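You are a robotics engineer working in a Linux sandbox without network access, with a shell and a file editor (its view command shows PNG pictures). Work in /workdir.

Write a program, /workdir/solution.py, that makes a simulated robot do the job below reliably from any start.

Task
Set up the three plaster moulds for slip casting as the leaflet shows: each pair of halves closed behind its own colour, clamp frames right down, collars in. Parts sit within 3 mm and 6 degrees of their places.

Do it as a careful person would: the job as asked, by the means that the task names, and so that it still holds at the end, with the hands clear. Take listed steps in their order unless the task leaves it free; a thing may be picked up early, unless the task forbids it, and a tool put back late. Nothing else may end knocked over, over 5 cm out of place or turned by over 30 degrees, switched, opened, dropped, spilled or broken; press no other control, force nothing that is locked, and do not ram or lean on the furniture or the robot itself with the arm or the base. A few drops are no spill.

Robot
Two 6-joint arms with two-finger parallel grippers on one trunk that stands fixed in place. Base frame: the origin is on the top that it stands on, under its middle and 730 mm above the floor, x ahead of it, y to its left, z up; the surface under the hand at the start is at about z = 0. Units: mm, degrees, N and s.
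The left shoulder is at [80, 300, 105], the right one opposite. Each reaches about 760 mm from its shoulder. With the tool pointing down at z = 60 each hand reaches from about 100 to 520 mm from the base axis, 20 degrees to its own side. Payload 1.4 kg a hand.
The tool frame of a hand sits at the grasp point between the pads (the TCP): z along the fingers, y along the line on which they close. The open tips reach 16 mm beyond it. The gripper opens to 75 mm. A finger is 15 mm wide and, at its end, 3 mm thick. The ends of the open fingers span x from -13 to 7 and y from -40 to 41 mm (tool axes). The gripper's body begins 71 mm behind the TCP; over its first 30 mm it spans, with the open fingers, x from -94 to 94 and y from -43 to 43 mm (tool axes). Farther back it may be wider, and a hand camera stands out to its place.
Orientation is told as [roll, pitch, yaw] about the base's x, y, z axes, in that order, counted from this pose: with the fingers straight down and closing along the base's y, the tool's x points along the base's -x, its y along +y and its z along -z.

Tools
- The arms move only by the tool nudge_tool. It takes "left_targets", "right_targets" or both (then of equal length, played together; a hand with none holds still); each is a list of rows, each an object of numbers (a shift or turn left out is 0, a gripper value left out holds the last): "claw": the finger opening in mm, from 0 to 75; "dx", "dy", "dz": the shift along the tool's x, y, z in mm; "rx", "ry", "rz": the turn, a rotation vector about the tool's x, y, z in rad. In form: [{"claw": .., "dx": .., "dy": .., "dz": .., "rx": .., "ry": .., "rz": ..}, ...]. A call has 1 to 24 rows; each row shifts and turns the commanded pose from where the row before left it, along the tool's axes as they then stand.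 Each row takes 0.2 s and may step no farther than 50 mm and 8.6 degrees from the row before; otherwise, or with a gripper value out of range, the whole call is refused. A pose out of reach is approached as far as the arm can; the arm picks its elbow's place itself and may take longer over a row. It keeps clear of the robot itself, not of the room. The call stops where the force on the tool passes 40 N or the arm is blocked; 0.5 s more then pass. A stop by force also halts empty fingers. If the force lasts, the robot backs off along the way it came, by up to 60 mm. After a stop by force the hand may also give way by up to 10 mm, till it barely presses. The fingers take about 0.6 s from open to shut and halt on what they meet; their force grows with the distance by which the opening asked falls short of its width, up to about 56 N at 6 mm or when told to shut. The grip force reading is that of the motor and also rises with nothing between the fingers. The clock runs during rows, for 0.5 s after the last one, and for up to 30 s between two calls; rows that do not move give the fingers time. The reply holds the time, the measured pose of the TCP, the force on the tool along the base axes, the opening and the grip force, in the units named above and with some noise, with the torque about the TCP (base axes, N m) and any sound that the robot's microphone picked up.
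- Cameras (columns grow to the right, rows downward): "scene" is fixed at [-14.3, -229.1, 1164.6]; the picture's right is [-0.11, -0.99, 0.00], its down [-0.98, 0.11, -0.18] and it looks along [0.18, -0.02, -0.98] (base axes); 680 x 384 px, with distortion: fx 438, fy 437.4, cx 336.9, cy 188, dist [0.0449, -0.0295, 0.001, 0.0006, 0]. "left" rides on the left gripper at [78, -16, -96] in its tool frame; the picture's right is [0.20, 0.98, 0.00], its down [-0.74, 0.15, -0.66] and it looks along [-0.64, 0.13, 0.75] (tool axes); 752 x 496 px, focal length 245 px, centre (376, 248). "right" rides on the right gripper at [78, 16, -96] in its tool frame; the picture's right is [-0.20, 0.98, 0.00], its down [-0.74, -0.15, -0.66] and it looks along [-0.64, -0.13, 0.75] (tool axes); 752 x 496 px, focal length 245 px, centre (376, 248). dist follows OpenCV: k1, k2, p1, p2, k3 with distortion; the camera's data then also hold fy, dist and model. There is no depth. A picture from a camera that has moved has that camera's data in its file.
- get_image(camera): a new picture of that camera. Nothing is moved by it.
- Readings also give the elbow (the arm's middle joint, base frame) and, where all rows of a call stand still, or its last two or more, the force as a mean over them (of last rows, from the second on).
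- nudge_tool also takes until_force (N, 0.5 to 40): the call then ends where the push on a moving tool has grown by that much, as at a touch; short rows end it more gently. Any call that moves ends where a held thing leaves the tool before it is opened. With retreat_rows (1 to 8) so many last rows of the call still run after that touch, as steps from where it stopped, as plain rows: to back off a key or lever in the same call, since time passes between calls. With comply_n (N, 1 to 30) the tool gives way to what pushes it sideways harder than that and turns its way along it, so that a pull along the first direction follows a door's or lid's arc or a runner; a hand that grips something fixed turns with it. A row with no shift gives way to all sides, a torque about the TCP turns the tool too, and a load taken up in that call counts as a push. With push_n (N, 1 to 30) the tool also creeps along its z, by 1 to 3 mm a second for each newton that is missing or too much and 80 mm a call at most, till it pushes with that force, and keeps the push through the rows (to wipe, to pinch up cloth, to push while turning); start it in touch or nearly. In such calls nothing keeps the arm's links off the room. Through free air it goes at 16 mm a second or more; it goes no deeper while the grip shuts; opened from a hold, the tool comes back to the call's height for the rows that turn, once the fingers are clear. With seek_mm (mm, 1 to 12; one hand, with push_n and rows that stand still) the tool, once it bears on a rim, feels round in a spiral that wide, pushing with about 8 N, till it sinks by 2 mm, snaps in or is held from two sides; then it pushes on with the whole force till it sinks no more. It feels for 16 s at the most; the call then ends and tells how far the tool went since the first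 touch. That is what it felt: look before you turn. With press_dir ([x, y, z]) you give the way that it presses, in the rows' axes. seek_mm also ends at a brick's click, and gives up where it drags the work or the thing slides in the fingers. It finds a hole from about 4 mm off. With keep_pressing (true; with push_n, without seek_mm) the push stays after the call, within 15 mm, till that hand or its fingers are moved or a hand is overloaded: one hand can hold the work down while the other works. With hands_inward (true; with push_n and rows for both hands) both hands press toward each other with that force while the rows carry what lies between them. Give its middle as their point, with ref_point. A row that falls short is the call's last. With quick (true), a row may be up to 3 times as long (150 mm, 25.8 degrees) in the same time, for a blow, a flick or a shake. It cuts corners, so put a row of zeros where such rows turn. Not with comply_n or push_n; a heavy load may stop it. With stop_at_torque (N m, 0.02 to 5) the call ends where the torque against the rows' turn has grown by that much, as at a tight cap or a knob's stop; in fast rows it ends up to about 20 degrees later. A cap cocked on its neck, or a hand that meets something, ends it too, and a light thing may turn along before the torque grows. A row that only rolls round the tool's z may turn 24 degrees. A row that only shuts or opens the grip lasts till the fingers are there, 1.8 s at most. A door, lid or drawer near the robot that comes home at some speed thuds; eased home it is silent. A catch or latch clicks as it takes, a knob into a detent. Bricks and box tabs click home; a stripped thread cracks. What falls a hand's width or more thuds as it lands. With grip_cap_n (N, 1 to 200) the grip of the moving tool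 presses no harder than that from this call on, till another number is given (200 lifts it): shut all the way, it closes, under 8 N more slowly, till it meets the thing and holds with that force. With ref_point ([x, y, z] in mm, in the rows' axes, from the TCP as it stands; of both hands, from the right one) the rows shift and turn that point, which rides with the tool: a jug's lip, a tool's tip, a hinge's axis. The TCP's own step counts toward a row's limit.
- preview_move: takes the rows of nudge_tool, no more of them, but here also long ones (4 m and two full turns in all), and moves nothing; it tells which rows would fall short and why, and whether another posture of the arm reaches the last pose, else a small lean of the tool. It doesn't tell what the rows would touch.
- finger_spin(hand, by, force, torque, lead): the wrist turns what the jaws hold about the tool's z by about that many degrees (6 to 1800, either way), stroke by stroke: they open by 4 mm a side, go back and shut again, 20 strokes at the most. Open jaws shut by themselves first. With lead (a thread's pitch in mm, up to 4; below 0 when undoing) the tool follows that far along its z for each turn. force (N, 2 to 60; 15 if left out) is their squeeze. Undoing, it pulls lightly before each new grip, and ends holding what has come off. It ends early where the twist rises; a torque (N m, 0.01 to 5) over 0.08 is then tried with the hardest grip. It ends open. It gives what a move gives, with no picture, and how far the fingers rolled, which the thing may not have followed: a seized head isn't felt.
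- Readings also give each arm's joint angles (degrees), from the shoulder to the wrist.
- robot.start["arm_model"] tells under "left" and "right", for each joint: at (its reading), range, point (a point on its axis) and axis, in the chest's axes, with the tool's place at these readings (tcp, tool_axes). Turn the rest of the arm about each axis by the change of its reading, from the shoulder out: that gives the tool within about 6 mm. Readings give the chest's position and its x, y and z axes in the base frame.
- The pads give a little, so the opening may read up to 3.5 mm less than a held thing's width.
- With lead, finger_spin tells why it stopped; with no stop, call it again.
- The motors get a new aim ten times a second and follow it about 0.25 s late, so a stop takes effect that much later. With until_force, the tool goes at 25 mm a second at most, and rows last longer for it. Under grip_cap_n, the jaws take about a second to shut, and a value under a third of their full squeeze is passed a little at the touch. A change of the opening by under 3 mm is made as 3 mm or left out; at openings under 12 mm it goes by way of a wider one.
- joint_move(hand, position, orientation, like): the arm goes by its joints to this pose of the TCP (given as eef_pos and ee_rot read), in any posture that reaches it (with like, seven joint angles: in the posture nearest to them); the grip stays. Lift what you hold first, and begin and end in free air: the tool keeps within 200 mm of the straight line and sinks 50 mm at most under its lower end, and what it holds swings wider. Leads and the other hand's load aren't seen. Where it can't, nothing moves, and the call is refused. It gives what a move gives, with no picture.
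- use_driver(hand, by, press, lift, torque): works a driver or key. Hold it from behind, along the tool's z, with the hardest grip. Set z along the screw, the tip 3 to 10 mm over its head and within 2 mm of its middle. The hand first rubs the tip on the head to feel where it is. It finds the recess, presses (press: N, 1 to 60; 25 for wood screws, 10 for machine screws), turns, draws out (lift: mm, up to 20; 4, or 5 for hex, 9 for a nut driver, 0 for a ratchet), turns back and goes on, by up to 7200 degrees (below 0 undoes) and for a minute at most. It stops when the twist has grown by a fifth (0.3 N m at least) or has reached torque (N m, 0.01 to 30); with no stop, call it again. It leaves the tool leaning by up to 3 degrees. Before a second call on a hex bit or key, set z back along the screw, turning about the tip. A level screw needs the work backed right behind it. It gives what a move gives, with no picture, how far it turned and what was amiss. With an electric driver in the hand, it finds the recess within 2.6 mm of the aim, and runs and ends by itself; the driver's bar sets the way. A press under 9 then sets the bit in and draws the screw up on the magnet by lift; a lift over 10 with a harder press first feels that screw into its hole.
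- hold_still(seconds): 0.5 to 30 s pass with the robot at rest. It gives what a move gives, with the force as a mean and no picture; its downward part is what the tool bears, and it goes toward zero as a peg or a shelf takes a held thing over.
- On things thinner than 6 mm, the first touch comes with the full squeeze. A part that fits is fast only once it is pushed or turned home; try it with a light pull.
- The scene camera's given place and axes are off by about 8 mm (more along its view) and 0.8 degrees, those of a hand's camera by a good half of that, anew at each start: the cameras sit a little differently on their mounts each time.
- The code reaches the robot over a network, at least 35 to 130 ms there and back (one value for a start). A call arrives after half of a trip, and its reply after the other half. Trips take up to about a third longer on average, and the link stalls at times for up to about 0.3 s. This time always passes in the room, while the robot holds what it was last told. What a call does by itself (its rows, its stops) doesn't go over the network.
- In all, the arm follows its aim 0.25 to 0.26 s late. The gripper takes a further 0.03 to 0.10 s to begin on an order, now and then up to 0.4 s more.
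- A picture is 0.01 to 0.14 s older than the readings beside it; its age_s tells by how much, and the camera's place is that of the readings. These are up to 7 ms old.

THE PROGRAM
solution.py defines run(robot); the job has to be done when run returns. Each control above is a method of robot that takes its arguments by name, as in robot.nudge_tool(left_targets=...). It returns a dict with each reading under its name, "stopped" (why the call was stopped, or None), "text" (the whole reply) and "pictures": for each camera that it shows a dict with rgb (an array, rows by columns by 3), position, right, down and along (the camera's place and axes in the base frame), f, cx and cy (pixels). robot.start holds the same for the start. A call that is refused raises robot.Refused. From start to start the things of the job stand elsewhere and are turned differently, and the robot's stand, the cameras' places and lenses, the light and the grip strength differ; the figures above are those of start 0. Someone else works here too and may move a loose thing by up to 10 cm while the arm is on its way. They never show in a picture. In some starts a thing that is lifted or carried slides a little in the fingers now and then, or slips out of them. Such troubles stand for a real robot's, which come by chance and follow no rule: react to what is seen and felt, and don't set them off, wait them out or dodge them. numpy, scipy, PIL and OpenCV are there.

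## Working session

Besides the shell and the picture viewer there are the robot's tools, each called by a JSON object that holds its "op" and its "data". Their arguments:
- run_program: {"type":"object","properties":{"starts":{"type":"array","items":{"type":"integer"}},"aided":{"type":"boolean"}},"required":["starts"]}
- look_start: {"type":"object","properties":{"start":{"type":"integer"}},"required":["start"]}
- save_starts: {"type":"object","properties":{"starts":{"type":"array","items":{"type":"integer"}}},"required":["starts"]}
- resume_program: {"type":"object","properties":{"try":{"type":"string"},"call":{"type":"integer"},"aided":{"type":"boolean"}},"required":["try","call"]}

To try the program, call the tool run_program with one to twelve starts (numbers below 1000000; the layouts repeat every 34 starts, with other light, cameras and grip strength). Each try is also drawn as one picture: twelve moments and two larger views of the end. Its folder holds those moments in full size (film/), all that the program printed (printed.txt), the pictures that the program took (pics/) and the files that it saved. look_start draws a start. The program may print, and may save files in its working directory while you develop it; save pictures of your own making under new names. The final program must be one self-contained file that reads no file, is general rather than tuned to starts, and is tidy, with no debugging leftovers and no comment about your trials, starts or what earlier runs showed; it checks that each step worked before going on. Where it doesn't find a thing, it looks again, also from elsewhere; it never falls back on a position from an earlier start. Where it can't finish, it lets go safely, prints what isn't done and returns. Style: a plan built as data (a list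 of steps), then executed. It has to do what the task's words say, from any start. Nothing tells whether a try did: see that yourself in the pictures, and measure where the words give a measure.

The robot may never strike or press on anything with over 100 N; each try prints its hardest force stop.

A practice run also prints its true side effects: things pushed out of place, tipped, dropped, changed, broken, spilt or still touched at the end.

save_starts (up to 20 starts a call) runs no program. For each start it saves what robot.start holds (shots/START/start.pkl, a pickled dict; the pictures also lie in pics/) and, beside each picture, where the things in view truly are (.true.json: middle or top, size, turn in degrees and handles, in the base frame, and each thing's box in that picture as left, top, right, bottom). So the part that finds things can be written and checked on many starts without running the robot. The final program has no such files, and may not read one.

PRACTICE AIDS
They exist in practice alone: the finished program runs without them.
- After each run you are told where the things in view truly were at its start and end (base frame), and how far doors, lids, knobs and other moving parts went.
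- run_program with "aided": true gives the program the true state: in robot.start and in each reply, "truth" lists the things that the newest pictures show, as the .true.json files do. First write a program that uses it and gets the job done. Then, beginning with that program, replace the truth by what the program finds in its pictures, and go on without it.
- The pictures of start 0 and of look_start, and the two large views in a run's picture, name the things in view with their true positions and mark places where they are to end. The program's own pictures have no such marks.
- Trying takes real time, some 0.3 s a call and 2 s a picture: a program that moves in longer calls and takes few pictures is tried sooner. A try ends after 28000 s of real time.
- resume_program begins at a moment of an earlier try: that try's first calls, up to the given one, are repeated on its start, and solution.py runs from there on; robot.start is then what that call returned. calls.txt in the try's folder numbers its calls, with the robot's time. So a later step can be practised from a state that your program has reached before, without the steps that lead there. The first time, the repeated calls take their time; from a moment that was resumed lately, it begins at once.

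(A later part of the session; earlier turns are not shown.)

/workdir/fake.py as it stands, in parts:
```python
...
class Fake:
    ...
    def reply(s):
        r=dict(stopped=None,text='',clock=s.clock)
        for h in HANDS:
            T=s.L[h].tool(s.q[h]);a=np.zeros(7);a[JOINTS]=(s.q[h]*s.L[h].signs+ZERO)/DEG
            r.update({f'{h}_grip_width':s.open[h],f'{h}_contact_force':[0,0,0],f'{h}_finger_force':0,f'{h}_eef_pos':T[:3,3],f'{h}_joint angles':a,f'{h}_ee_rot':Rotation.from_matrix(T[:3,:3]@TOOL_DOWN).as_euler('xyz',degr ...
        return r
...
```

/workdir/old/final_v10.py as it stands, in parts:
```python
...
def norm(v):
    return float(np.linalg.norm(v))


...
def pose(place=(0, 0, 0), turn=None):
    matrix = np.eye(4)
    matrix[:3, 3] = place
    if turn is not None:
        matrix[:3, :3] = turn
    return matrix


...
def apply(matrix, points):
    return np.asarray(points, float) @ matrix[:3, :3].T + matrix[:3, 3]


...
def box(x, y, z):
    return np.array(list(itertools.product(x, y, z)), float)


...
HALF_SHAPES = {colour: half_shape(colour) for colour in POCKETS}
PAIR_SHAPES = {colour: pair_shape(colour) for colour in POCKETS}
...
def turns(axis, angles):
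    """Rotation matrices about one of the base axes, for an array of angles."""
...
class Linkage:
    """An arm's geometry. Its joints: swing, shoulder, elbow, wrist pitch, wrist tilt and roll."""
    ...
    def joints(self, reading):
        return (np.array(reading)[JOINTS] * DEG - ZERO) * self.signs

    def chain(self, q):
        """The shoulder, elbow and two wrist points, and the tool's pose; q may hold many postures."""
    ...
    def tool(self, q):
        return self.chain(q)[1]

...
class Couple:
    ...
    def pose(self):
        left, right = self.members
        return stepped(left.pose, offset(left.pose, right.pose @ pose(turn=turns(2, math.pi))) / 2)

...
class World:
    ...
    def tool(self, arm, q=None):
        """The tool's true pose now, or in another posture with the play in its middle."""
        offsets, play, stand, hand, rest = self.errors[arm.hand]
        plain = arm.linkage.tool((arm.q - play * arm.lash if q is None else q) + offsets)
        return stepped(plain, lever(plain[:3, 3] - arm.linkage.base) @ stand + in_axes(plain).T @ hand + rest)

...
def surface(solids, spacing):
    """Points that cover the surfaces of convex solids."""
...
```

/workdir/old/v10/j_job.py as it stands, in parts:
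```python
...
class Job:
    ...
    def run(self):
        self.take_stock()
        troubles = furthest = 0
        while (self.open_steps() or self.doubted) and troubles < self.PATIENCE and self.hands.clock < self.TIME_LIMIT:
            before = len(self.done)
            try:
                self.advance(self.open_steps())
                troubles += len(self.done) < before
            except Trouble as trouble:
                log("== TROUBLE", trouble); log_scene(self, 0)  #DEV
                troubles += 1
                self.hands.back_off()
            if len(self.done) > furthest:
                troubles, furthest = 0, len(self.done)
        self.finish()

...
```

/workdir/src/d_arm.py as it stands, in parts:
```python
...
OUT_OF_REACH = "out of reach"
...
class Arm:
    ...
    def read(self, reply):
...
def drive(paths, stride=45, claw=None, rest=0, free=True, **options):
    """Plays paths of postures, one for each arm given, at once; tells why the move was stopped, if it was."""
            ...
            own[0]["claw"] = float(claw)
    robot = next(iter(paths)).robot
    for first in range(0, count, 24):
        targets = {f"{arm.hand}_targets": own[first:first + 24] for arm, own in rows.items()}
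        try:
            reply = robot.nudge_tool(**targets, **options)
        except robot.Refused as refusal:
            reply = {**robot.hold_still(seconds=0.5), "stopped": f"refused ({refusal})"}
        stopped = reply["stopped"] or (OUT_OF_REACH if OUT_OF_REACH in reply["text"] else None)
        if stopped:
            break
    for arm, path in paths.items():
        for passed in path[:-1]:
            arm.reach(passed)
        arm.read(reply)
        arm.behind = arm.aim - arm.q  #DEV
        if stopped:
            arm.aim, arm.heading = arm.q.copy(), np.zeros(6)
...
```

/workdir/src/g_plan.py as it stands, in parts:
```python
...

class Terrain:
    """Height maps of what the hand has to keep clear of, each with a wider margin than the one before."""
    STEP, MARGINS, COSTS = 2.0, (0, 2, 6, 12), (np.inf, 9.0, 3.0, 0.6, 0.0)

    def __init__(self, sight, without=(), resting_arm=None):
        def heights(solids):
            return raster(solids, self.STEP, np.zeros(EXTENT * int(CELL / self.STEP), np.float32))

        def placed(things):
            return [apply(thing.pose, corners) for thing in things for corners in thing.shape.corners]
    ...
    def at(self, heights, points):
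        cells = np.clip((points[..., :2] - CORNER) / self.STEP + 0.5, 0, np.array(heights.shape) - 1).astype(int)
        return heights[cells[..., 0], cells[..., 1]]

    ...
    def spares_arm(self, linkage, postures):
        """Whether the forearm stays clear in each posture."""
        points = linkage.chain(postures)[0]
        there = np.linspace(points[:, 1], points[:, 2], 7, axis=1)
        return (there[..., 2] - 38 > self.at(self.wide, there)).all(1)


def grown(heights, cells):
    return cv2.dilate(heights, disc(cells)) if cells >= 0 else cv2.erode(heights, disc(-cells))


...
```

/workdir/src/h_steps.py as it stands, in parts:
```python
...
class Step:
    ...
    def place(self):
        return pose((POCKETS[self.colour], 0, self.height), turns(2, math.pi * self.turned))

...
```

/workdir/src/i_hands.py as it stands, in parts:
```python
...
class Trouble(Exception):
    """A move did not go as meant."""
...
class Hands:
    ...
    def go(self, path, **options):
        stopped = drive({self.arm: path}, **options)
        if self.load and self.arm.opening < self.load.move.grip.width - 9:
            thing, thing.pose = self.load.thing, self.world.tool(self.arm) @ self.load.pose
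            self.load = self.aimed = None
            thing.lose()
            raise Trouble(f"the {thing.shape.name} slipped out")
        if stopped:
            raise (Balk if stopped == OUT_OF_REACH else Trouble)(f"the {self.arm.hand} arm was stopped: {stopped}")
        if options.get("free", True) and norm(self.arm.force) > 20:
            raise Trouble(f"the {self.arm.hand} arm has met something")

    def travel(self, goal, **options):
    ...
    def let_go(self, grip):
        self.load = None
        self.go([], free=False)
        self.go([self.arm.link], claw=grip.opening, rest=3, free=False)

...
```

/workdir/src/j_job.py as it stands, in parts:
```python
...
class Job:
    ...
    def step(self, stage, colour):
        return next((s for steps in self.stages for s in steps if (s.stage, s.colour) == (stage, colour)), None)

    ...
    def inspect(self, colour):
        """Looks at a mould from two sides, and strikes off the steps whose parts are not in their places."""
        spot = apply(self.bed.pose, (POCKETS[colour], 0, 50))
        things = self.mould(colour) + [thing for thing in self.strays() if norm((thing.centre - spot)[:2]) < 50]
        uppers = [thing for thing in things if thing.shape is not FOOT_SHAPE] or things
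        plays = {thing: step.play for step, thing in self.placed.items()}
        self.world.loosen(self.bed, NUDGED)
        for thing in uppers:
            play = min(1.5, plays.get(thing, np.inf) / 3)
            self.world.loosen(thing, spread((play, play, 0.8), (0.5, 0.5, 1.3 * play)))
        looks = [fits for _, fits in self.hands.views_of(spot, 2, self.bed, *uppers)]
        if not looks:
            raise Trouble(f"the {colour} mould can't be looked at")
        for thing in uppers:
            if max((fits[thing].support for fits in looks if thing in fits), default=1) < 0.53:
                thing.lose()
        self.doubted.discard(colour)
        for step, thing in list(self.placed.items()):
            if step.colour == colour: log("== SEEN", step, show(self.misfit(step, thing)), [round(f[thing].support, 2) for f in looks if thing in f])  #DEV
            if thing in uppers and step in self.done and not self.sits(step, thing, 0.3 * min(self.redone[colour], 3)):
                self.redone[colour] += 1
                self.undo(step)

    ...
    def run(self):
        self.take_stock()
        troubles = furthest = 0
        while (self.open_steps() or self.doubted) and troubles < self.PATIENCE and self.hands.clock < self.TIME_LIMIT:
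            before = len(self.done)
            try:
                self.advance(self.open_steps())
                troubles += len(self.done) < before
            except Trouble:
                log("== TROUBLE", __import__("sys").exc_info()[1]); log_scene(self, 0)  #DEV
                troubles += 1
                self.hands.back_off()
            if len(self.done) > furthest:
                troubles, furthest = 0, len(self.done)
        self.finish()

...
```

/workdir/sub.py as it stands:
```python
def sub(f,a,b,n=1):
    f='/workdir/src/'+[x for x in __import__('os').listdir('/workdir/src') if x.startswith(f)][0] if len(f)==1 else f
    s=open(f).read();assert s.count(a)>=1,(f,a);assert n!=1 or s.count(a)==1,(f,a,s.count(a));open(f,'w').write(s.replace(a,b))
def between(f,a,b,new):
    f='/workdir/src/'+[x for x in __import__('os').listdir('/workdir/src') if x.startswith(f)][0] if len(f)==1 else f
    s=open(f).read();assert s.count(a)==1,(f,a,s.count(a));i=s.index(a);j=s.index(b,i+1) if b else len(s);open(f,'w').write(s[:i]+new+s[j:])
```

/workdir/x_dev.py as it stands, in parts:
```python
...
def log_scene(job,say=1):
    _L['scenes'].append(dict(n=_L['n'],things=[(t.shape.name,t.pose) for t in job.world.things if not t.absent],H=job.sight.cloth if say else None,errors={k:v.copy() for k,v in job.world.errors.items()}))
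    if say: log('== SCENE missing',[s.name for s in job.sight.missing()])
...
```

View /workdir/v/a.png

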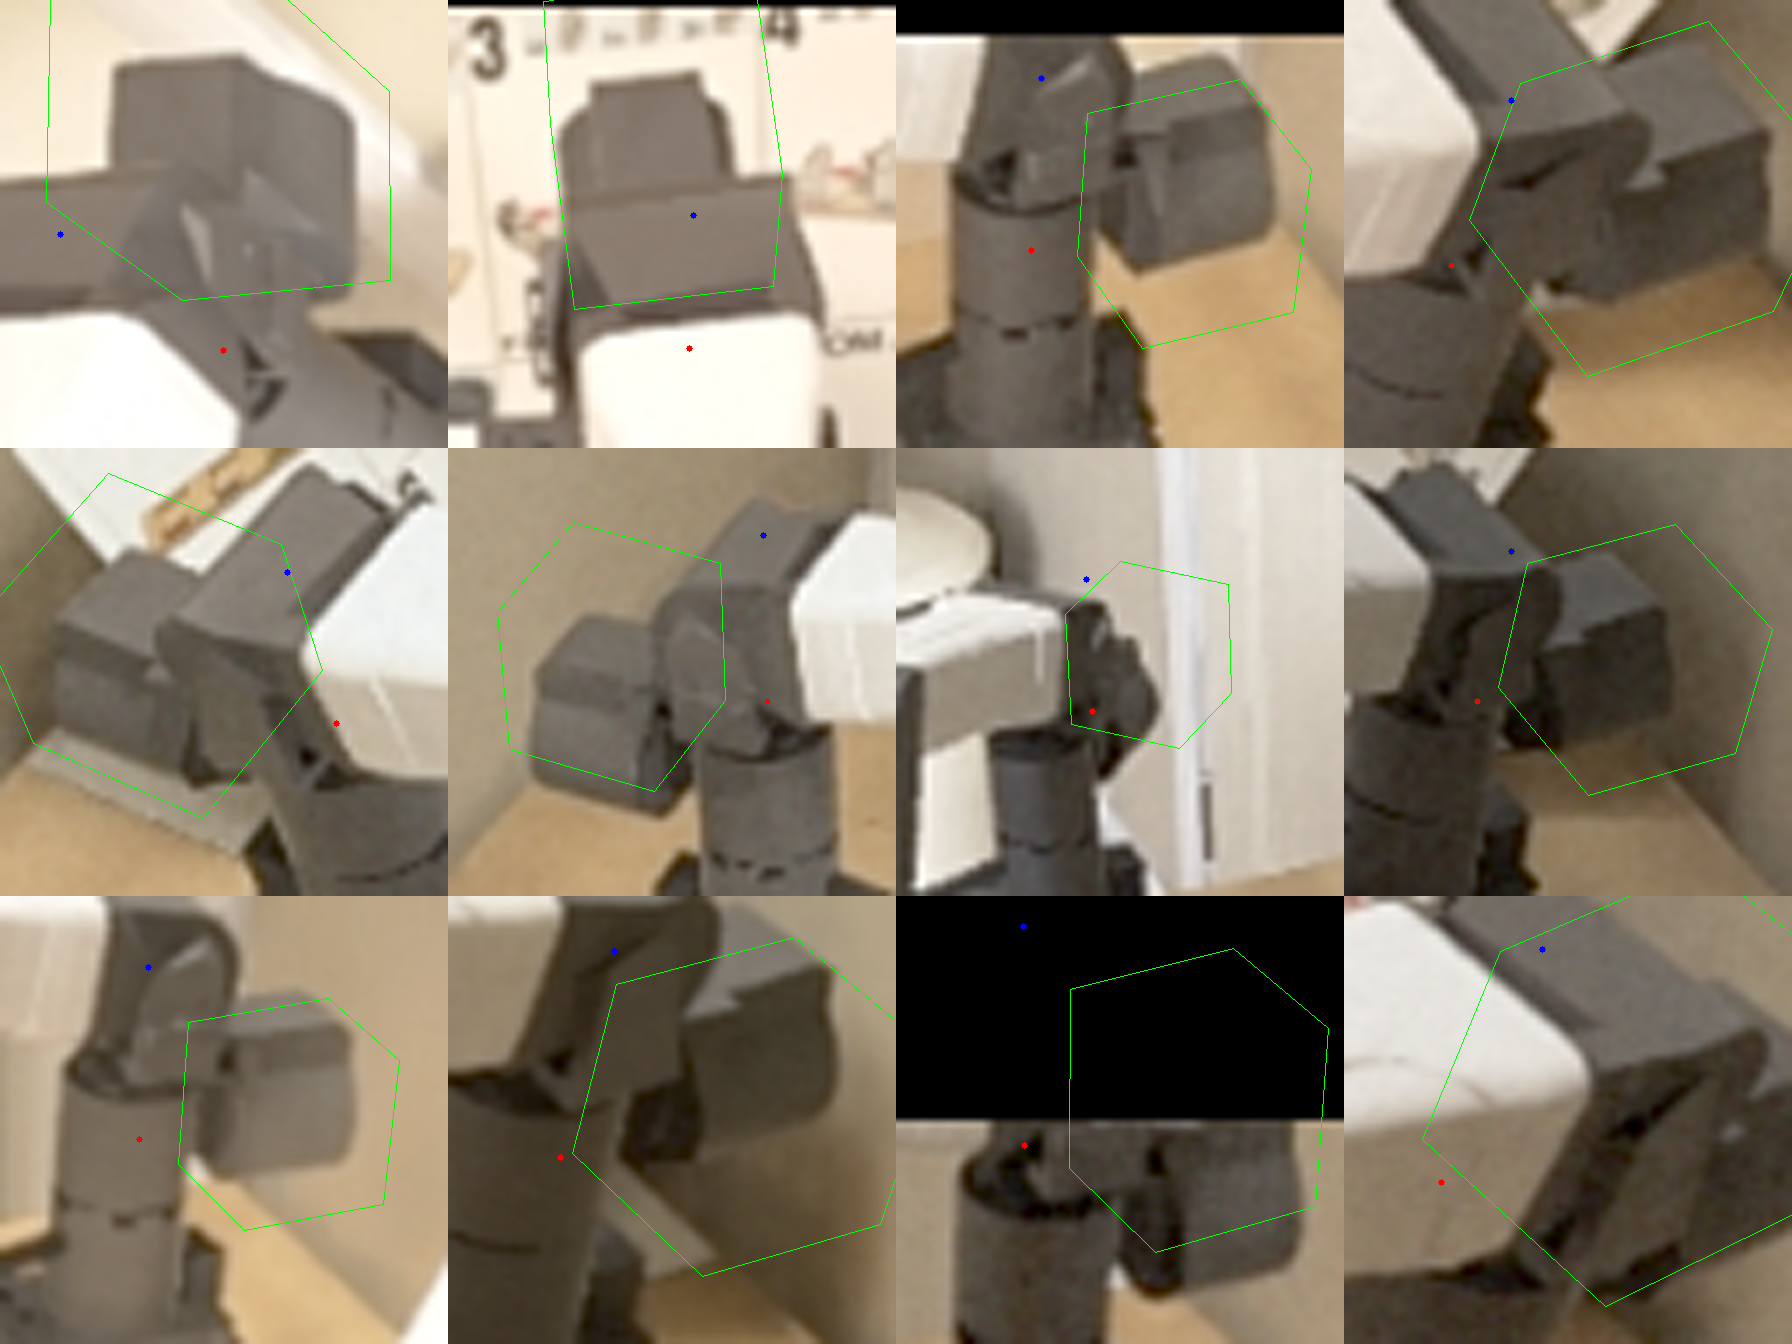

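```bash
cd /workdir; export OMP_NUM_THREADS=1; cat > t_house2.py <<'E'
import sys,pickle,json,glob,numpy as np,importlib.util,cv2
spec=importlib.util.spec_from_file_location('m','old/final_v10.py'); m=importlib.util.module_from_spec(spec); sys.modules['m']=m; spec.loader.exec_module(m)
np.set_printoptions(precision=0,suppress=True,linewidth=200)
H=m.surface([m.box((-92,-35),(-30,30),(-30,30))],6)
def house(L,q):
    p=L.chain(q)[0]; return m.apply(m.pose(p[3],m.turns(2,q[0])@m.turns(1,q[1:4].sum())),H)
def gap(P,c,size,yaw):
    d=np.abs((P-c)@m.turns(2,yaw*m.DEG))-np.array(size)/2
    g=np.linalg.norm(np.maximum(d,0),axis=1)+np.minimum(d.max(1),0); return g.min(),H[g.argmin()]
st=pickle.load(open('shots/314/start.pkl','rb'));L=m.Linkage(st['arm_model']['right'],np.array(st['chest position']))
for ang in ([61.9,11.6,0,122,71,122.8,-53.2],[62.3,14.3,0,120,70.3,122.3,-48.2]):
    print('314',gap(house(L,L.joints(ang)),[231.5,4.5,73],[50,50,72],170))
shapes={s.name:s for s in [m.FOOT_SHAPE,m.FRAME_SHAPE,m.COLLAR_SHAPE,m.BED_SHAPE,m.LEAFLET_SHAPE,m.BOARD_SHAPE,*m.HALF_SHAPES.values(),*m.PAIR_SHAPES.values()]}
for r in ['018_start38','018_start39','023_start238']:
    d=pickle.load(open(f'runs/{r}/log.pkl','rb')); st=d['start']
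    for dr in d['drives']:
        if 'leant' in (dr['text'] or ''):
            L=m.Linkage(st['arm_model'][dr['hand']],np.array(st['chest position'])); P=house(L,dr['q']); p,tool=L.chain(dr['q'])
            print(r,dr['clock'],'q',dr['q']/m.DEG,'tcp',tool[:3,3],'wrists',p[2],p[3],'housing low',P[P[:,2].argmin()],'mid',P.mean(0))
E
python t_house2.py; for r in 018_start38 018_start39 023_start238; do echo $r; grep -B7 -A3 "leant" runs/$r/log.txt | cut -c1-170 | head -16; grep "casting bed" runs/$r/log.txt | head -1 | cut -c1-150; done
```

```text
314 (np.float64(-2.0197092944761295), array([-92., -30.,  30.]))
314 (np.float64(-8.012791645232042), array([-92., -30.,  30.]))
018_start38 599.3 q [82. 55. 24. 84.  9. 34.] tcp [132. 195. 125.] wrists [125. 158. 367.] [128. 180. 296.] housing low [164. 217. 278.] mid [137. 239. 315.]
018_start39 170.0 q [ 21.   7. 135.  68.  15. -11.] tcp [169. 288.  31.] wrists [292. 391. 212.] [258. 378. 147.] housing low [330. 373.  76.] mid [309. 397. 116.]
023_start238 533.6 q [-80.  28. 105.  52. -38.  71.] tcp [250.  -8.  39.] wrists [121. -60. 216.] [120. -54. 142.] housing low [ 106. -147.  104.] mid [ 131. -116.  136.]
023_start238 535.7 q [-80.  29. 102.  53. -39.  70.] tcp [252. -16.  42.] wrists [122. -68. 217.] [121. -62. 143.] housing low [ 106. -155.  106.] mid [ 131. -124.  139.]
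023_start238 536.9 q [-80.  29. 102.  53. -39.  70.] tcp [253. -17.  42.] wrists [123. -67. 218.] [122. -62. 144.] housing low [ 108. -155.  108.] mid [ 133. -124.  140.]
018_start38
preview left hand would fall short: row 22, 23, 24 (row 22: the arm would meet the robot's body; short by 9.0 mm and 0.0 degrees; no clear posture reaches the last pose f
== shun left [127. 201.  26.]
preview right hand would fall short: row 15, 16, 17, 18, 19, 20, 21, 22, 23, 24 (row 15: the arm would meet the other arm; short by 28.0 mm and 0.0 degrees; no clear post
== DO right half of the red mould right False 13.20 [126. 200.  23.] 20 False
travel left [array([118., 188., 126.]), array([251., 491., 205.]), array([251., 491., 205.])]
  drive l 28 t591.1 F [-2 -1 -2] w74.5 behind [ 1.1  1.1 -1.6  0.4  0.6  0. ] h [ 1  1 -1 -1  1 -1] 
travel right [array([ 249., -492.,  204.]), array([133., 192., 145.]), array([133., 192., 118.])]
  drive r 33 t599.3 F [-1 -2  1] w71.1 behind [0.1 1.5 0.9 0.4 0.2 0.5] h [ 1  1 -1  1  1  1] the right forearm leant on something, up to 9 N
look 154 red:88 bed:85 board:78 green:76 green:85 foot:65 blue:81
confirm 0.88 2.24
steer [-0.1 -4.4 -46.6 -0.9 0.2 -0.4] [  0.02  -7.56  24.93 -16.4    0.07   0.43] 
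018_start39
confirm 0.90 1.24
aligned [-0.4 -0.9 -2.0 -0.1 0.0 0.1]
steer [0.7 -2.5 -23.1 -0.1 0.0 0.1] [-0.57  3.21  2.89 -6.17  0.44 -0.57] 
  drive l 5 t168.3 F [0 1 0] w71.4 behind [-0.1  0.8  0.9 -0.9  0.6 -0.4] h [-1  1  1 -1  1 -1] 
look 51 foot:89 bed:87 foot:81 red:85
confirm 0.90 1.19
steer [-0.1 -0.0 -3.3 -0.3 -0.0 0.2] [ 0.    1.45  0.   -0.57  0.04  0.14] 
  drive l 4 t170.0 F [-1  0  2] w71.4 behind [-0.1  1.1  0.8 -0.8  0.4 -0.4] h [-1  1  1 -1  1 -1] the left forearm leant on something, up to 4 N
look 52 foot:91 bed:89 foot:80 red:84
steer [0.2 0.9 -1.7 -0.0 -0.5 0.1] [ 0.    0.    0.   -0.32 -0.27  0.09] 
  drive l 5 t171.9 F [-1  0  2] w71.4 behind [-0.2  0.8  0.7 -0.7 -0.7 -0.4] h [-1  1  1 -1 -1 -1] 
023_start238
look 136 bed:99 board:94 colla:95 red:91 foot:78 colla:94
steer [-0.1 0.5 -11.0 0.5 -1.0 1.2] [ 0.    2.24  0.   -0.99 -0.56 -1.56] 
  drive l 5 t531.6 F [0 1 1] w55.8 behind [-0.3  2.   0.4  0.  -1.  -0.7] h [-1  1  1 -1 -1 -1] 
load 0.85 [-0.1 0.0 -0.1 -0.1 -0.1 0.1]
look 137 bed:99 board:93 colla:93 red:89 foot:77 colla:93
aligned [-1.2 3.1 -2.6 1.5 -0.5 0.5]
steer [0.0 0.0 -12.1 1.5 -0.5 0.5] [ 0.    2.11  0.   -1.06  0.06 -0.46] 
  drive l 6 t533.6 F [1 3 2] w55.8 behind [-0.6  2.6  0.5  0.7 -0.8 -0.6] h [-1  1  1 -1 -1 -1] the left forearm leant on something, up to 8 N
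load 0.88 [-0.1 0.0 -0.0 -0.1 -0.1 0.1]
look 138 bed:97 board:96 colla:96 red:92 foot:71 colla:93
steer [-3.6 5.6 -10.3 3.7 -0.1 -0.2] [-0.71  2.73 -0.51  1.77 -0.66 -0.68] 
  drive l 6 t535.7 F [1 3 2] w55.8 behind [-1.1  2.6  1.   2.  -0.8 -0.4] h [-1  1 -1  1 -1 -1] the left forearm leant on something, up to 9 N
load 0.91 [-0.0 0.0 -0.0 -0.0 -0.0 0.1]
look 139 bed:99 board:95 colla:96 red:92 colla:93
  drive l 2 t536.9 F [1 2 0] w55.8 behind [-0.2  0.1  0.1  0.1 -0.1  0.1] h [0 0 0 0 0 0] 
```

```bash
cd /workdir; cat fake.py | head -120; sed -n 1,12p src/d_arm.py; sed -n 1,25p src/i_hands.py; sed -n 235,240p src/d_arm.py; grep -n "spares_arm" src/*.py; grep -n "drive(" src/*.py
```

```text
# crude offline robot for code-path tests: fake.py start [slip_prob] [move_prob]
import sys
exec(open('/workdir/common.py').read())
COL={'white':(225,222,212),'orange':(225,120,35),'dark':(54,49,45),'wood':(205,175,115),'brown':(140,108,88),'red':(200,45,45),'green':(45,160,70),'blue':(50,90,200)}
class Refused(Exception): pass
class Fake:
    Refused=Refused
    def __init__(s,st,slip=0,move=0):
        r=f'/workdir/runs/009_start{st}';s.start=survey_run(r)[0].start;s.rng=np.random.default_rng(1);s.slip,s.move=slip,move
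        sc=pickle.load(open(f'/workdir/scenes/{st}.pkl','rb'))
        names={x.name:x for x in [*WANTED,BOARD_SHAPE,LEAFLET_SHAPE]}
        s.things=[[names[n],T.copy()] for n,T in sc['things']]
        s.L={h:Linkage(s.start['arm_model'][h],np.array(s.start['chest position'])) for h in HANDS}
        s.q={h:s.L[h].joints(s.start[f'{h}_joint angles']) for h in HANDS};s.cmd={h:s.L[h].tool(s.q[h]) for h in HANDS}
        s.mount={h:Arm(s,h).mount for h in HANDS};s.open={h:75. for h in HANDS};s.held={};s.clock=0
        s.nom={h:inv(s.cmd[h])@Picture(s.start['pictures'][h]).camera for h in HANDS}
        s.w=World([Arm(s,h) for h in HANDS])
    def true(s,h):
        a=s.w.arms[HANDS.index(h)];return s.w.tool(a,s.q[h])
    def reply(s):
        r=dict(stopped=None,text='',clock=s.clock)
        for h in HANDS:
            T=s.L[h].tool(s.q[h]);a=np.zeros(7);a[JOINTS]=(s.q[h]*s.L[h].signs+ZERO)/DEG
            r.update({f'{h}_grip_width':s.open[h],f'{h}_contact_force':[0,0,0],f'{h}_finger_force':0,f'{h}_eef_pos':T[:3,3],f'{h}_joint angles':a,f'{h}_ee_rot':Rotation.from_matrix(T[:3,:3]@TOOL_DOWN).as_euler('xyz',degrees=True)})
        return r
    def nudge_tool(s,**k):
        for h in HANDS:
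            rows=k.get(f'{h}_targets',[]);assert len(rows)<=24
            for row in rows:
                v=np.array([row.get(n,0) for n in('dx','dy','dz','rx','ry','rz')]);assert norm(v[:3])<=50 and norm(v[3:])<=8.6*DEG,v
                s.cmd[h]=s.cmd[h]@pose(v[:3],rot(v[3:]));q=s.L[h].solve(s.cmd[h]);assert s.L[h].room(q)>0,q/DEG
                b=np.array([.27,.97,.85,.58,.63,.52])*DEG*s.w.arms[HANDS.index(h)].burden(q);q0=s.q[h];s.q[h]=np.clip(s.q[h],q-b,q+b)
                T=s.true(h)
                if h in s.held:
                    t,G=s.held[h];bed=next(o[1] for o in s.things if o[0] is BED_SHAPE)
                    for st in sum(_all_steps(),[]):
                        if st.shape is t[0] and norm(((bed@st.place)-T@G)[:2,3])<5:
                            while ((T@G)-bed@st.place)[2,3]<0: s.q[h][1]-=.02*DEG;T=s.true(h)
                    t[1]=T@G
                    if s.rng.random()<s.slip: s.drop(h,True);s.open[h]=0;print('FAKE slip');return dict(s.reply(),stopped='left')
                if 'claw' in row:
                    if row['claw']<5:
                        s.open[h]=0.;t=min(s.things,key=lambda t:norm(apply(t[1],t[0].centre)-T[:3,3]) if t[0].radius<100 else 1e9)
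                        tw=[o for o in s.things if o[0] is t[0] and 'half' in t[0].name and norm(o[1][:3,3]-t[1][:3,3])<8]
                        if len(tw)==2 and abs(T[:3,1]@t[1][:3,0])>.9:
                            bed=next(o[1] for o in s.things if o[0] is BED_SHAPE);tw.sort(key=lambda o:-o[1][:3,0]@bed[:3,0]);t=tw[0];t[1][:3,3]=(t[1][:3,3]+tw[1][1][:3,3])/2
                            t[0]=PAIR_SHAPES[t[0].name.split()[0]];s.things=[o for o in s.things if o is not tw[1]]
                        if norm(apply(t[1],t[0].centre)-T[:3,3])<45:
                            G=inv(T)@t[1]
                            if t[0] is not COLLAR_SHAPE: ax=max([X,-X,Y,-Y],key=lambda a:G[1,:3]@a);c=apply(G,t[0].centre);G=pose(c)@pose(turn=aligning(G[:3,:3]@ax,Y))@pose(-c)@G
                            G[1,3]-=apply(G,t[0].centre)[1];s.held[h]=t,G;s.open[h]=49.3 if 'pair' in t[0].name else np.ptp(apply(G,t[0].outline)[:,1])-2;t[1]=T@G
                    else:
                        s.open[h]=row['claw']
                        if h in s.held: s.drop(h)
        s.clock+=.5+.2*max(len(k.get(f'{h}_targets',[])) for h in HANDS)
        if s.rng.random()<s.move:
            t=s.things[s.rng.integers(len(s.things))]
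            if t[0].radius<100 and t[1][2,3]<15 and not any(t is x[0] for x in s.held.values()):
                for _ in range(30):
                    T=stepped(t[1],np.r_[s.rng.uniform(-70,70,2),0,0,0,s.rng.uniform(-1,1)])
                    if on_board(s.things[0][1],T[:3,3])>40 and all(o is t or o[0] is BOARD_SHAPE or np.linalg.norm(apply(o[1],shape_points(o[0]))[:,:2]-T[:2,3],axis=1).min()>55 for o in s.things): T[2,3]=9+t[1][2,3]-apply(t[1],t[0].outline)[:,2].min();t[1]=T;print('FAKE moved',t[0].name);break
        return s.reply()
    def preview_move(s,**k): return dict(text='every row is in reach')
    def drop(s,h,slip=False):
        t,G=s.held.pop(h);sh,T=t;bed=next(o[1] for o in s.things if o[0] is BED_SHAPE)
        for st in sum(_all_steps(),[]):
            if st.shape is sh and not slip:
                e=min((offset(bed@st.place,T@tw) for tw in sh.twins),key=lambda e:norm(e[3:]))
                if norm(e[:2])<5 and norm(e[3:])<.2: t[1]=stepped(bed@st.place,e*[1,1,0,0,0,1]);return
        up=max(sh.ups,key=lambda a:T[2,:3]@a);T=pose(T[:3,3],aligning(T[:3,:3]@up,Z)@T[:3,:3])
        while any(o is not t and o[0] is not BOARD_SHAPE and np.linalg.norm(apply(o[1],shape_points(o[0]))[:,:2]-apply(T,sh.centre)[:2],axis=1).min()<(42 if slip else 20) for o in s.things): T[:2,3]+=s.rng.normal(0,10,2)
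        T[2,3]+=9*(on_board(s.things[0][1],T[:3,3])>0)-apply(T,sh.outline)[:,2].min();t[1]=T
    def get_image(s,camera):
        h=camera;C=s.true(h)@s.mount[h];back=inv(C);S=2;f=245*S;W,H=752*S,496*S
        im=np.full((H,W,3),(190,165,110),np.float32);zb=np.zeros((H,W),np.float32);light=unit((.3,.5,.8))
        def face(P,col,bias=1):
            P=apply(back,P);n=unit(np.cross(P[1]-P[0],P[2]-P[0]));d=n@P[0];Q=[]
            if abs(d)<1e-3: return
            for a,b in zip(P,np.roll(P,-1,0)):
                if a[2]>8: Q.append(a)
                if (a[2]>8)!=(b[2]>8): Q.append(a+(b-a)*(8-a[2])/(b[2]-a[2]))
            if len(Q)<3: return
            Q=np.array(Q);px=f*Q[:,:2]/Q[:,2:]+(W/2-.5,H/2-.5);lo=np.clip(px.min(0),0,(W,H)).astype(int);hi=np.clip(px.max(0)+2,0,(W,H)).astype(int)
            if (hi<=lo).any(): return
            m=np.zeros((hi-lo)[::-1],np.uint8);cv2.fillConvexPoly(m,((px-lo)*8).round().astype(np.int32),1,shift=3)
            iz=((n[0]*(np.arange(lo[0],hi[0],dtype=np.float32)-W/2+.5)/f)[None]+(n[1]*(np.arange(lo[1],hi[1],dtype=np.float32)-H/2+.5)/f+n[2])[:,None])/d*bias
            z=zb[lo[1]:hi[1],lo[0]:hi[0]];m=(m>0)&(iz>z);z[m]=iz[m];im[lo[1]:hi[1],lo[0]:hi[0]][m]=col
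        def solid(c,T,col):
            key=c.tobytes()
            if key not in _F:
                _F[key]=[]
                for pl in hull(c):
                    P=c[np.abs(c@pl[:3]+pl[3])<.05];u=unit(P[0]-P.mean(0));_F[key].append((P[np.argsort(np.arctan2((P-P.mean(0))@np.cross(pl[:3],u),(P-P.mean(0))@u))],pl))
            eye=apply(inv(T),C[:3,3])
            for P,pl in _F[key]:
                if eye@pl[:3]+pl[3]>0 and len(P)>2: face(apply(T,P),np.array(col)*(.72+.28*(T[:3,:3]@pl[:3])@light))
        for sh,T in s.things:
            for c in sh.corners: solid(c,T,COL[sh.colour])
            for col,P,n in sh.patches: face(apply(T,P),COL[col],1.002)
            if sh is COLLAR_SHAPE: face(apply(T,drum([(16.8,26)],20)),(24,21,19),1.002)
        for c in gripper_solids(round(s.open[h]))[:-1]: solid(c,s.true(h),(30,30,30))
        im=cv2.resize(im,(752,496),interpolation=cv2.INTER_AREA);N=s.L[h].tool(s.q[h])@s.nom[h]
        s.last=im.clip(0,255).astype(np.uint8)
        return dict(pictures={h:dict(rgb=s.last,f=245,cx=376,cy=248,position=N[:3,3],right=N[:3,0],down=N[:3,1],along=N[:3,2])})
_F={};_all_steps=leaflet_steps
if os.environ.get('ONE'): exec(open('x_one.py').read())
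if __name__=='__main__':
    a=sys.argv[1:]+[0,0];os.makedirs('/tmp/f'+a[0],exist_ok=True);os.chdir('/tmp/f'+a[0]);R=Fake(int(a[0]),float(a[1]),float(a[2]));run(R);print('clock',R.clock)


# ---------------------------------------------------------------- the arms

OUT_OF_REACH = "out of reach"
JOINTS = [0, 1, 3, 4, 5, 6]
ZERO = np.array([0, 0, 0, 0, 90, 0]) * DEG
STRETCHED = 24 * DEG              # with the elbow any straighter, the arm can't be trusted to go where it is told
LEAST_REVERSAL = np.array([0.1, 0.15, 0.15, 0.1, 0.12, 0.3]) * DEG
SHYNESS = np.array([0, 0, 0, 0.08, 0.12, 0.08]) * DEG     # a wrist joint that turns back had better fall short




# ---------------------------------------------------------------- picking and placing

class Trouble(Exception):
    """A move did not go as meant."""


class NoWay(Trouble):
    """A move was not begun, since something is in the way."""


class Balk(Trouble):
    """A move fell short, since the robot would not go any farther."""


SURVEY = [(0, 300, 205, 14, 0), (0, 170, 200, 14, 0), (45, 170, 200, 14, 0), (90, 170, 200, 14, 0),
          (45, 280, 205, 14, 0), (45, 260, 205, 14, 110), (-10, 280, 205, 14, 70), (-40, 280, 205, 14, 0),
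          (-45, 170, 200, 14, 0), (-90, 170, 200, 14, 0), (-45, 230, 205, 14, -110)]
PARKED = (45, 270, 205, 14, 0)
SQUEEZES = (30, 56)
AT_BITE = pose(BITE)
NEAR_ENOUGH = np.array([5, 7.5, 4.5, 5 * DEG, 7 * DEG, 6 * DEG])      # for the fingers to shut on a thing (tool axes)


    log_drive(paths, count, reply)  #DEV
    return stopped
src/g_plan.py:150:    def spares_arm(self, linkage, postures):
src/g_plan.py:265:            own[open_] += np.where(terrain.spares_arm(arm.linkage, postures) & (gaps > least),
src/g_plan.py:392:        if all(linkage.room(q) > 0 for q in path) and terrain.spares_arm(linkage, postures).all():
src/g_plan.py:429:                & terrain.spares_arm(arm.linkage, family[good])
src/d_arm.py:207:def drive(paths, stride=45, claw=None, rest=0, free=True, **options):
src/d_arm.py:235:    log_drive(paths, count, reply)  #DEV
src/i_hands.py:80:        stopped = drive({self.arm: path}, **options)
src/i_hands.py:148:            drive(paths, claw=75, rest=2)
src/i_hands.py:150:        drive({arm: [lookout(arm.linkage, *PARKED)] for arm in self.arms})
src/i_hands.py:349:        drive({self.arm: [self.world.posture(self.arm, shifted(held, -drop * Z), self.frame) for drop in drops]},
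```

```bash
cd /workdir; cat > e11.py <<'E'
exec(open('/workdir/sub.py').read())
sub('d','OUT_OF_REACH = "out of reach"','OUT_OF_REACH, LEANT = "out of reach", "leant on something"')
sub('d','''        stopped = reply["stopped"] or (OUT_OF_REACH if OUT_OF_REACH in reply["text"] else None)
''','''        leant = any(LEANT in line and arm.hand in line for line in reply["text"].splitlines() for arm in paths)
        stopped = reply["stopped"] or (OUT_OF_REACH if OUT_OF_REACH in reply["text"] else None)
        if leant and (free or claw is None):      # a change of grip is seen through
            stopped = LEANT
''')
sub('g','''class Terrain:
''','''WRIST_MOTOR = surface([box((-92, -35), (-30, 30), (-30, 30))], 20)    # it stands out along the axis of the wrist's tilt


class Terrain:
''')
between('g','    def spares_arm(','\n\ndef grown','''    def spares_arm(self, linkage, postures, close=False):
        """Whether the forearm and the motor on the wrist stay clear in each posture, if only closely."""
        points = linkage.chain(postures)[0]
        forearm = np.linspace(points[:, 1], points[:, 2], 7, axis=1)
        wrists = turns(2, postures[:, 0]) @ turns(1, postures[:, 1:4].sum(1))
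        motor = points[:, 3:] + WRIST_MOTOR @ wrists.transpose(0, 2, 1)
        return ((forearm[..., 2] - 38 > self.at(self.wide, forearm)).all(1)
                & (motor[..., 2] - 4 > self.at(self.maps[3 - close], motor)).all(1))
''')
sub('g','terrain.spares_arm(arm.linkage, postures) & (gaps > least)','terrain.spares_arm(arm.linkage, postures, self.daring) & (gaps > least)')
sub('g','terrain.spares_arm(linkage, postures).all()','terrain.spares_arm(linkage, postures, True).all()')
sub('i','''SURVEY = [''','''class Knock(Trouble):
    """An arm has met something, which may have left its place."""


SURVEY = [''')
sub('i','''        if stopped:
            raise (Balk if stopped == OUT_OF_REACH else Trouble)(f"the {self.arm.hand} arm was stopped: {stopped}")
        if options.get("free", True) and norm(self.arm.force) > 20:
            raise Trouble(f"the {self.arm.hand} arm has met something")
''','''        if stopped and stopped != LEANT:
            raise (Balk if stopped == OUT_OF_REACH else Trouble)(f"the {self.arm.hand} arm was stopped: {stopped}")
        if stopped or options.get("free", True) and norm(self.arm.force) > 20:
            raise Knock(f"the {self.arm.hand} arm has met something")
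''')
sub('i','''        self.go([], free=False)
''','''        drive({self.arm: []}, free=False)
''')
sub('j','''            except Trouble:
                log("== TROUBLE", __import__("sys").exc_info()[1]); log_scene(self, 0)  #DEV
                troubles += 1
''','''            except Trouble as trouble:
                log("== TROUBLE", trouble); log_scene(self, 0)  #DEV
                print(f"Held up: {trouble}.")
                troubles += 1
                self.doubted.update(step.colour for step in self.placed if isinstance(trouble, Knock))
''')
sub('j','''                self.redone[colour] += 1
''','''                print(f"Held up: the {step} is not in its place.")
                self.redone[colour] += 1
''')
E
mkdir -p old/v10b && cp src/*.py old/v10b/; python e11.py; diff -r old/v10b src; grep -n "except \|suppress" src/*.py; ls t_*.py; ls scenes | tr '\n' ' '; sed -n 418,445p src/g_plan.py
```

```text
diff -r old/v10b/d_arm.py src/d_arm.py
5c5
< OUT_OF_REACH = "out of reach"
---
> OUT_OF_REACH, LEANT = "out of reach", "leant on something"
222a223
>         leant = any(LEANT in line and arm.hand in line for line in reply["text"].splitlines() for arm in paths)
223a225,226
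>         if leant and (free or claw is None):      # a change of grip is seen through
>             stopped = LEANT
diff -r old/v10b/g_plan.py src/g_plan.py
113a114,116
> WRIST_MOTOR = surface([box((-92, -35), (-30, 30), (-30, 30))], 20)    # it stands out along the axis of the wrist's tilt
> 
> 
150,151c153,154
<     def spares_arm(self, linkage, postures):
<         """Whether the forearm stays clear in each posture."""
---
>     def spares_arm(self, linkage, postures, close=False):
>         """Whether the forearm and the motor on the wrist stay clear in each posture, if only closely."""
153,154c156,160
<         there = np.linspace(points[:, 1], points[:, 2], 7, axis=1)
<         return (there[..., 2] - 38 > self.at(self.wide, there)).all(1)
---
>         forearm = np.linspace(points[:, 1], points[:, 2], 7, axis=1)
>         wrists = turns(2, postures[:, 0]) @ turns(1, postures[:, 1:4].sum(1))
>         motor = points[:, 3:] + WRIST_MOTOR @ wrists.transpose(0, 2, 1)
>         return ((forearm[..., 2] - 38 > self.at(self.wide, forearm)).all(1)
>                 & (motor[..., 2] - 4 > self.at(self.maps[3 - close], motor)).all(1))
265c271
<             own[open_] += np.where(terrain.spares_arm(arm.linkage, postures) & (gaps > least),
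---
>             own[open_] += np.where(terrain.spares_arm(arm.linkage, postures, self.daring) & (gaps > least),
392c398
<         if all(linkage.room(q) > 0 for q in path) and terrain.spares_arm(linkage, postures).all():
---
>         if all(linkage.room(q) > 0 for q in path) and terrain.spares_arm(linkage, postures, True).all():
diff -r old/v10b/i_hands.py src/i_hands.py
16a17,20
> class Knock(Trouble):
>     """An arm has met something, which may have left its place."""
> 
> 
86c90
<         if stopped:
---
>         if stopped and stopped != LEANT:
88,89c92,93
<         if options.get("free", True) and norm(self.arm.force) > 20:
<             raise Trouble(f"the {self.arm.hand} arm has met something")
---
>         if stopped or options.get("free", True) and norm(self.arm.force) > 20:
>             raise Knock(f"the {self.arm.hand} arm has met something")
302c306
<         self.go([], free=False)
---
>         drive({self.arm: []}, free=False)
diff -r old/v10b/j_job.py src/j_job.py
159a160
>                 print(f"Held up: the {step} is not in its place.")
312,313c313,315
<             except Trouble:
<                 log("== TROUBLE", __import__("sys").exc_info()[1]); log_scene(self, 0)  #DEV
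---
>             except Trouble as trouble:
>                 log("== TROUBLE", trouble); log_scene(self, 0)  #DEV
>                 print(f"Held up: {trouble}.")
314a317
>                 self.doubted.update(step.colour for step in self.placed if isinstance(trouble, Knock))
src/d_arm.py:221:        except robot.Refused as refusal:
src/i_hands.py:161:            with contextlib.suppress(NoWay):
src/i_hands.py:231:        with contextlib.suppress(Trouble):
src/i_hands.py:275:        except Balk:
src/j_job.py:313:            except Trouble as trouble:
src/j_job.py:326:            with contextlib.suppress(Trouble):
src/j_job.py:329:        with contextlib.suppress(Trouble):
t_34.py
t_band.py
t_band2.py
t_bed.py
t_beds.py
t_beh.py
t_bias.py
t_bias2.py
t_board.py
t_cast.py
t_cast2.py
t_cast3.py
t_cast4.py
t_cast5.py
t_cen.py
t_col.py
t_col2.py
t_creep.py
t_crop.py
t_ctl.py
t_ctl2.py
t_ctl3.py
t_dbg.py
t_drift.py
t_end.py
t_err.py
t_face.py
t_find.py
t_find2.py
t_finger.py
t_finger2.py
t_first.py
t_fitall.py
t_flip.py
t_flip2.py
t_flip3.py
t_flip4.py
t_flip5.py
t_flip6.py
t_fric.py
t_fs.py
t_gap.py
t_guard.py
t_house.py
t_house2.py
t_ins.py
t_k314.py
t_kin.py
t_kin2.py
t_kin3.py
t_knock.py
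t_kp.py
t_lash.py
t_leaf.py
t_leaf2.py
t_lf.py
t_lf2.py
t_lf3.py
t_lk.py
t_load.py
t_map.py
t_marks.py
t_mkres.py
t_model.py
t_p2.py
t_p3.py
t_p4.py
t_p5.py
t_p6.py
t_p7.py
t_p8.py
t_params.py
t_pinch.py
t_plan.py
t_pr.py
t_probe.py
t_rect.py
t_rel.py
t_res.py
t_rim.py
t_sc.py
t_shape.py
t_side.py
t_sink.py
t_slant.py
t_slid.py
t_still.py
t_tr.py
t_trace.py
t_txt.py
t_why.py
t_world.py
t_x.py
t_y.py
t_y2.py
t_y3.py
102.pkl 104.pkl 105.pkl 108.pkl 110.pkl 112.pkl 116.pkl 119.pkl 121.pkl 123.pkl 129.pkl 132.pkl     return np.r_[q[:5], side * roll * DEG]


def viewpoints(world, terrain, spot, count, arms):
    """Arms and postures from which a hand camera sees a spot well, each from another side."""
    options = []
    for arm in arms:
        family = np.array([lookout(arm.linkage, swing, out, *level, roll)
                           for swing in range(-105, 106, 15) for out in range(170, 411, 60)
                           for level in ((200, 14), (160, 8), (160, 25)) for roll in range(-110, 111, 55)])
        family = family[arm.linkage.room(family) > 3 * DEG]
        tools = arm.linkage.tool(family + world.errors[arm.hand][0])
        rays = spot - (tools @ arm.mount)[:, :3, 3]
        own = (rays[:, None] @ tools[:, :3, :3])[:, 0]
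        good = (np.abs(np.arctan2(-own[:, 0], own[:, 2]) - 21 * DEG) < 9 * DEG) & (np.abs(own[:, 1]) < 0.4 * own[:, 2])
        if good.any():
            good[good] = (terrain.cost(tools[good] - 15 * np.outer(np.eye(4)[2], np.eye(4)[3]), hand_points(75)) == 0) \
                & terrain.spares_arm(arm.linkage, family[good])
        options += [(arm, q, ray) for q, ray in zip(family[good], rays[good])]
    chosen = []
    while options and len(chosen) < count:
        options.sort(key=lambda o: norm(o[2]) - 250 * min([angle(o[2], c[2]) for c in chosen] + [0.7]))
        chosen.append(options.pop(0))
    return [(arm, q) for arm, q, _ in chosen]
```

```bash
cd /workdir; cat common.py | head -60; cat src/h_steps.py | sed -n 1,90p; sed -n 153,166p src/i_hands.py
```

```text
exec(open('/workdir/dev.py').read())
def mk(name):
    if 'half' in name: return HALF_SHAPES[{'short':'red','mediu':'green','tall ':'blue'}[name[:5]]]
    return {'casting bed':BED_SHAPE,'mould foot':FOOT_SHAPE,'clamp frame':FRAME_SHAPE,'pouring collar':COLLAR_SHAPE,'mould parts board':BOARD_SHAPE}.get(name)
def tpose(t,s):
    c=s.centre.copy()
    if 'half' in t['name']: c[0]=-12.5
    R=rot(Z*(t['yaw']+(180 if 'half' in t['name'] else 90 if 'board' in t['name'] else 0))*DEG)
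    return pose(np.array(t['centre'])-R@c,R)
class Stub:
    def __init__(s,start): s.start=start
def survey_run(r):
    d=pickle.load(open(r+'/log.pkl','rb'));st=d['start'];st['pictures']={h:loadpic(f'{r}/pics/000_{h}.png') for h in HANDS}
    fs=sorted(glob.glob(r+'/pics/*t.png'))[2:]
    return Stub(st),list(zip(fs,d['log']))
BYNAME={x.name:x for x in [*WANTED,BOARD_SHAPE,LEAFLET_SHAPE,*PAIR_SHAPES.values()]}
class Replay:
    def __init__(s,run):
        s.r=r=glob.glob(f'/workdir/runs/{run}*')[0];s.d=d=pickle.load(open(r+'/log.pkl','rb'));st=d['start'];st['pictures']={h:loadpic(f'{r}/pics/000_{h}.png') for h in HANDS}
        s.arms=[Arm(Stub(st),h) for h in HANDS];s.V={v['n']:v for v in d['views']}
        s.fs=[f for f in sorted(glob.glob(r+'/pics/*t.png'),key=lambda f:int(os.path.basename(f).split('_')[0])) if not os.path.basename(f).startswith('000')]
    def scene(s,k):
        sc=s.d['scenes'][k];W=World(s.arms);W.errors={h:e.copy() for h,e in sc['errors'].items()};S=Sight(None,W);W.covariance*=0.02
        for n,T in sc['things']: W.add(BYNAME[n],T,spread(1,1))
        S.board,S.leaflet=W.things[:2];S.cloth=s.d['scenes'][0]['H'];return W,S
    def view(s,n,opening=75):
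        v=s.V[n];a=s.arms[HANDS.index(v['hand'])];a.q,a.lash,a.opening=v['q'],v['lash'],opening;w=View(a,loadpic(s.fs[n]));w.camera=v['camera'];w.n=n;return w
def desc(shape,T): return '%s(%d,%d,%d up%s)'%(shape.name,*apply(T,shape.centre),T[2,:3].round(2))


# ---------------------------------------------------------------- the plan

@dataclass(frozen=True)
class Step:
    """One part to be put in its place on the bed; without a part, a last look at a mould."""
    stage: str
    colour: str
    shape: Shape = None
    height: float = 0.0       # of its place over the bed's underside
    fits: str = ""            # the earlier stage that it is lined up with
    give: float = 0.0         # how far it may be set off from that part, toward its place on the bed
    turned: bool = False
    depth: float = 0.0        # how far it sinks into or over what takes it
    play: float = np.inf      # how far it can lie to the side in there
    tries: tuple = ()         # how much farther from the camera each try at that is aimed, as distance shows least
    slide: float = 0.0        # how far it is slid along the bed
    gap: float = 0.0          # and how much of that way is left for when the pair is closed

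    @property
    def place(self):
        return pose((POCKETS[self.colour], 0, self.height), turns(2, math.pi * self.turned))

    @property
    def pairs(self):
        return self.shape in PAIR_SHAPES.values()

    def __str__(self):
        return f"{self.stage} of the {self.colour} mould"


def leaflet_steps():
    """The leaflet's steps in their order; within each, the three moulds may be served in any order."""
    base = FLOOR + FOOT
    return [
        [Step("foot", c, FOOT_SHAPE, FLOOR, depth=6, play=1, tries=(0, 0, 0.6, -0.6, 0)) for c in POCKETS],
        [Step("left half", c, HALF_SHAPES[c], base, "foot", 0.7, slide=8, gap=0.9) for c in POCKETS],
        [Step("right half", c, HALF_SHAPES[c], base, "left half", turned=True, slide=9, gap=2.4) for c in POCKETS],
        [Step("closed pair", c, PAIR_SHAPES[c], base, "foot", 1.0) for c in POCKETS],
        [Step("frame", c, FRAME_SHAPE, base + HEIGHTS[c] - SHOULDER, "closed pair", 0.3,
              depth=SHOULDER, play=0.75, tries=(0, -1.3, 1.3)) for c in POCKETS],
        [Step("collar", c, COLLAR_SHAPE, base + HEIGHTS[c] - SPIGOT, "closed pair", 0.5,
              depth=SPIGOT, play=1, tries=(0, -1.3, 1.3, 0, -2.3)) for c in POCKETS],
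        [Step("check", c) for c in POCKETS],
    ]


def ending(router, step, goal, mould):
    """The ways to hold the part as it goes into its place; mould holds the parts already there."""
    terrain = Terrain(router.sight, [*router.thing.members, *mould])
    ways = (-step.gap, 0, 0), (-step.gap - step.slide, 0, step.depth)
    costs = np.maximum(*(router.costs(goal @ pose(way), terrain) for way in ways))
    top = step.shape.outline[:, 2].max()
    for g, grip in enumerate(router.grips):
        lean = angle(grip.pose[:3, 2], -Z)
        costs[:, :, g] += np.inf if lean > 41 * DEG or grip.cost >= FETCH else (lean / (25 * DEG)) ** 2
        if step.turned:
            beside, above = overhang(grip, step.shape, top - SHOULDER + 1), overhang(grip, step.shape, top)
            costs[:, :, g] += np.inf if beside > 4.5 else 1.5 * max(0, beside + 1.5) + (above > -1)
    return Holds(goal, costs)
            views += [self.sight.snap(arm) for arm in self.arms]
        drive({arm: [lookout(arm.linkage, *PARKED)] for arm in self.arms})
        return views

    def views_of(self, spot, count, *first):
        """Looks at a spot from several sides, one by one."""
        stands = viewpoints(self.world, Terrain(self.sight), spot, count, [self.arm] if self.load else self.arms)
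        for arm, q in sorted(stands, key=lambda stand: stand[0] is not self.arm):
            with contextlib.suppress(NoWay):
                self.use(arm)
                self.travel(q, claw=None if self.load else 75, rest=2)
                yield self.look(*first)

    def look(self, *first):
```

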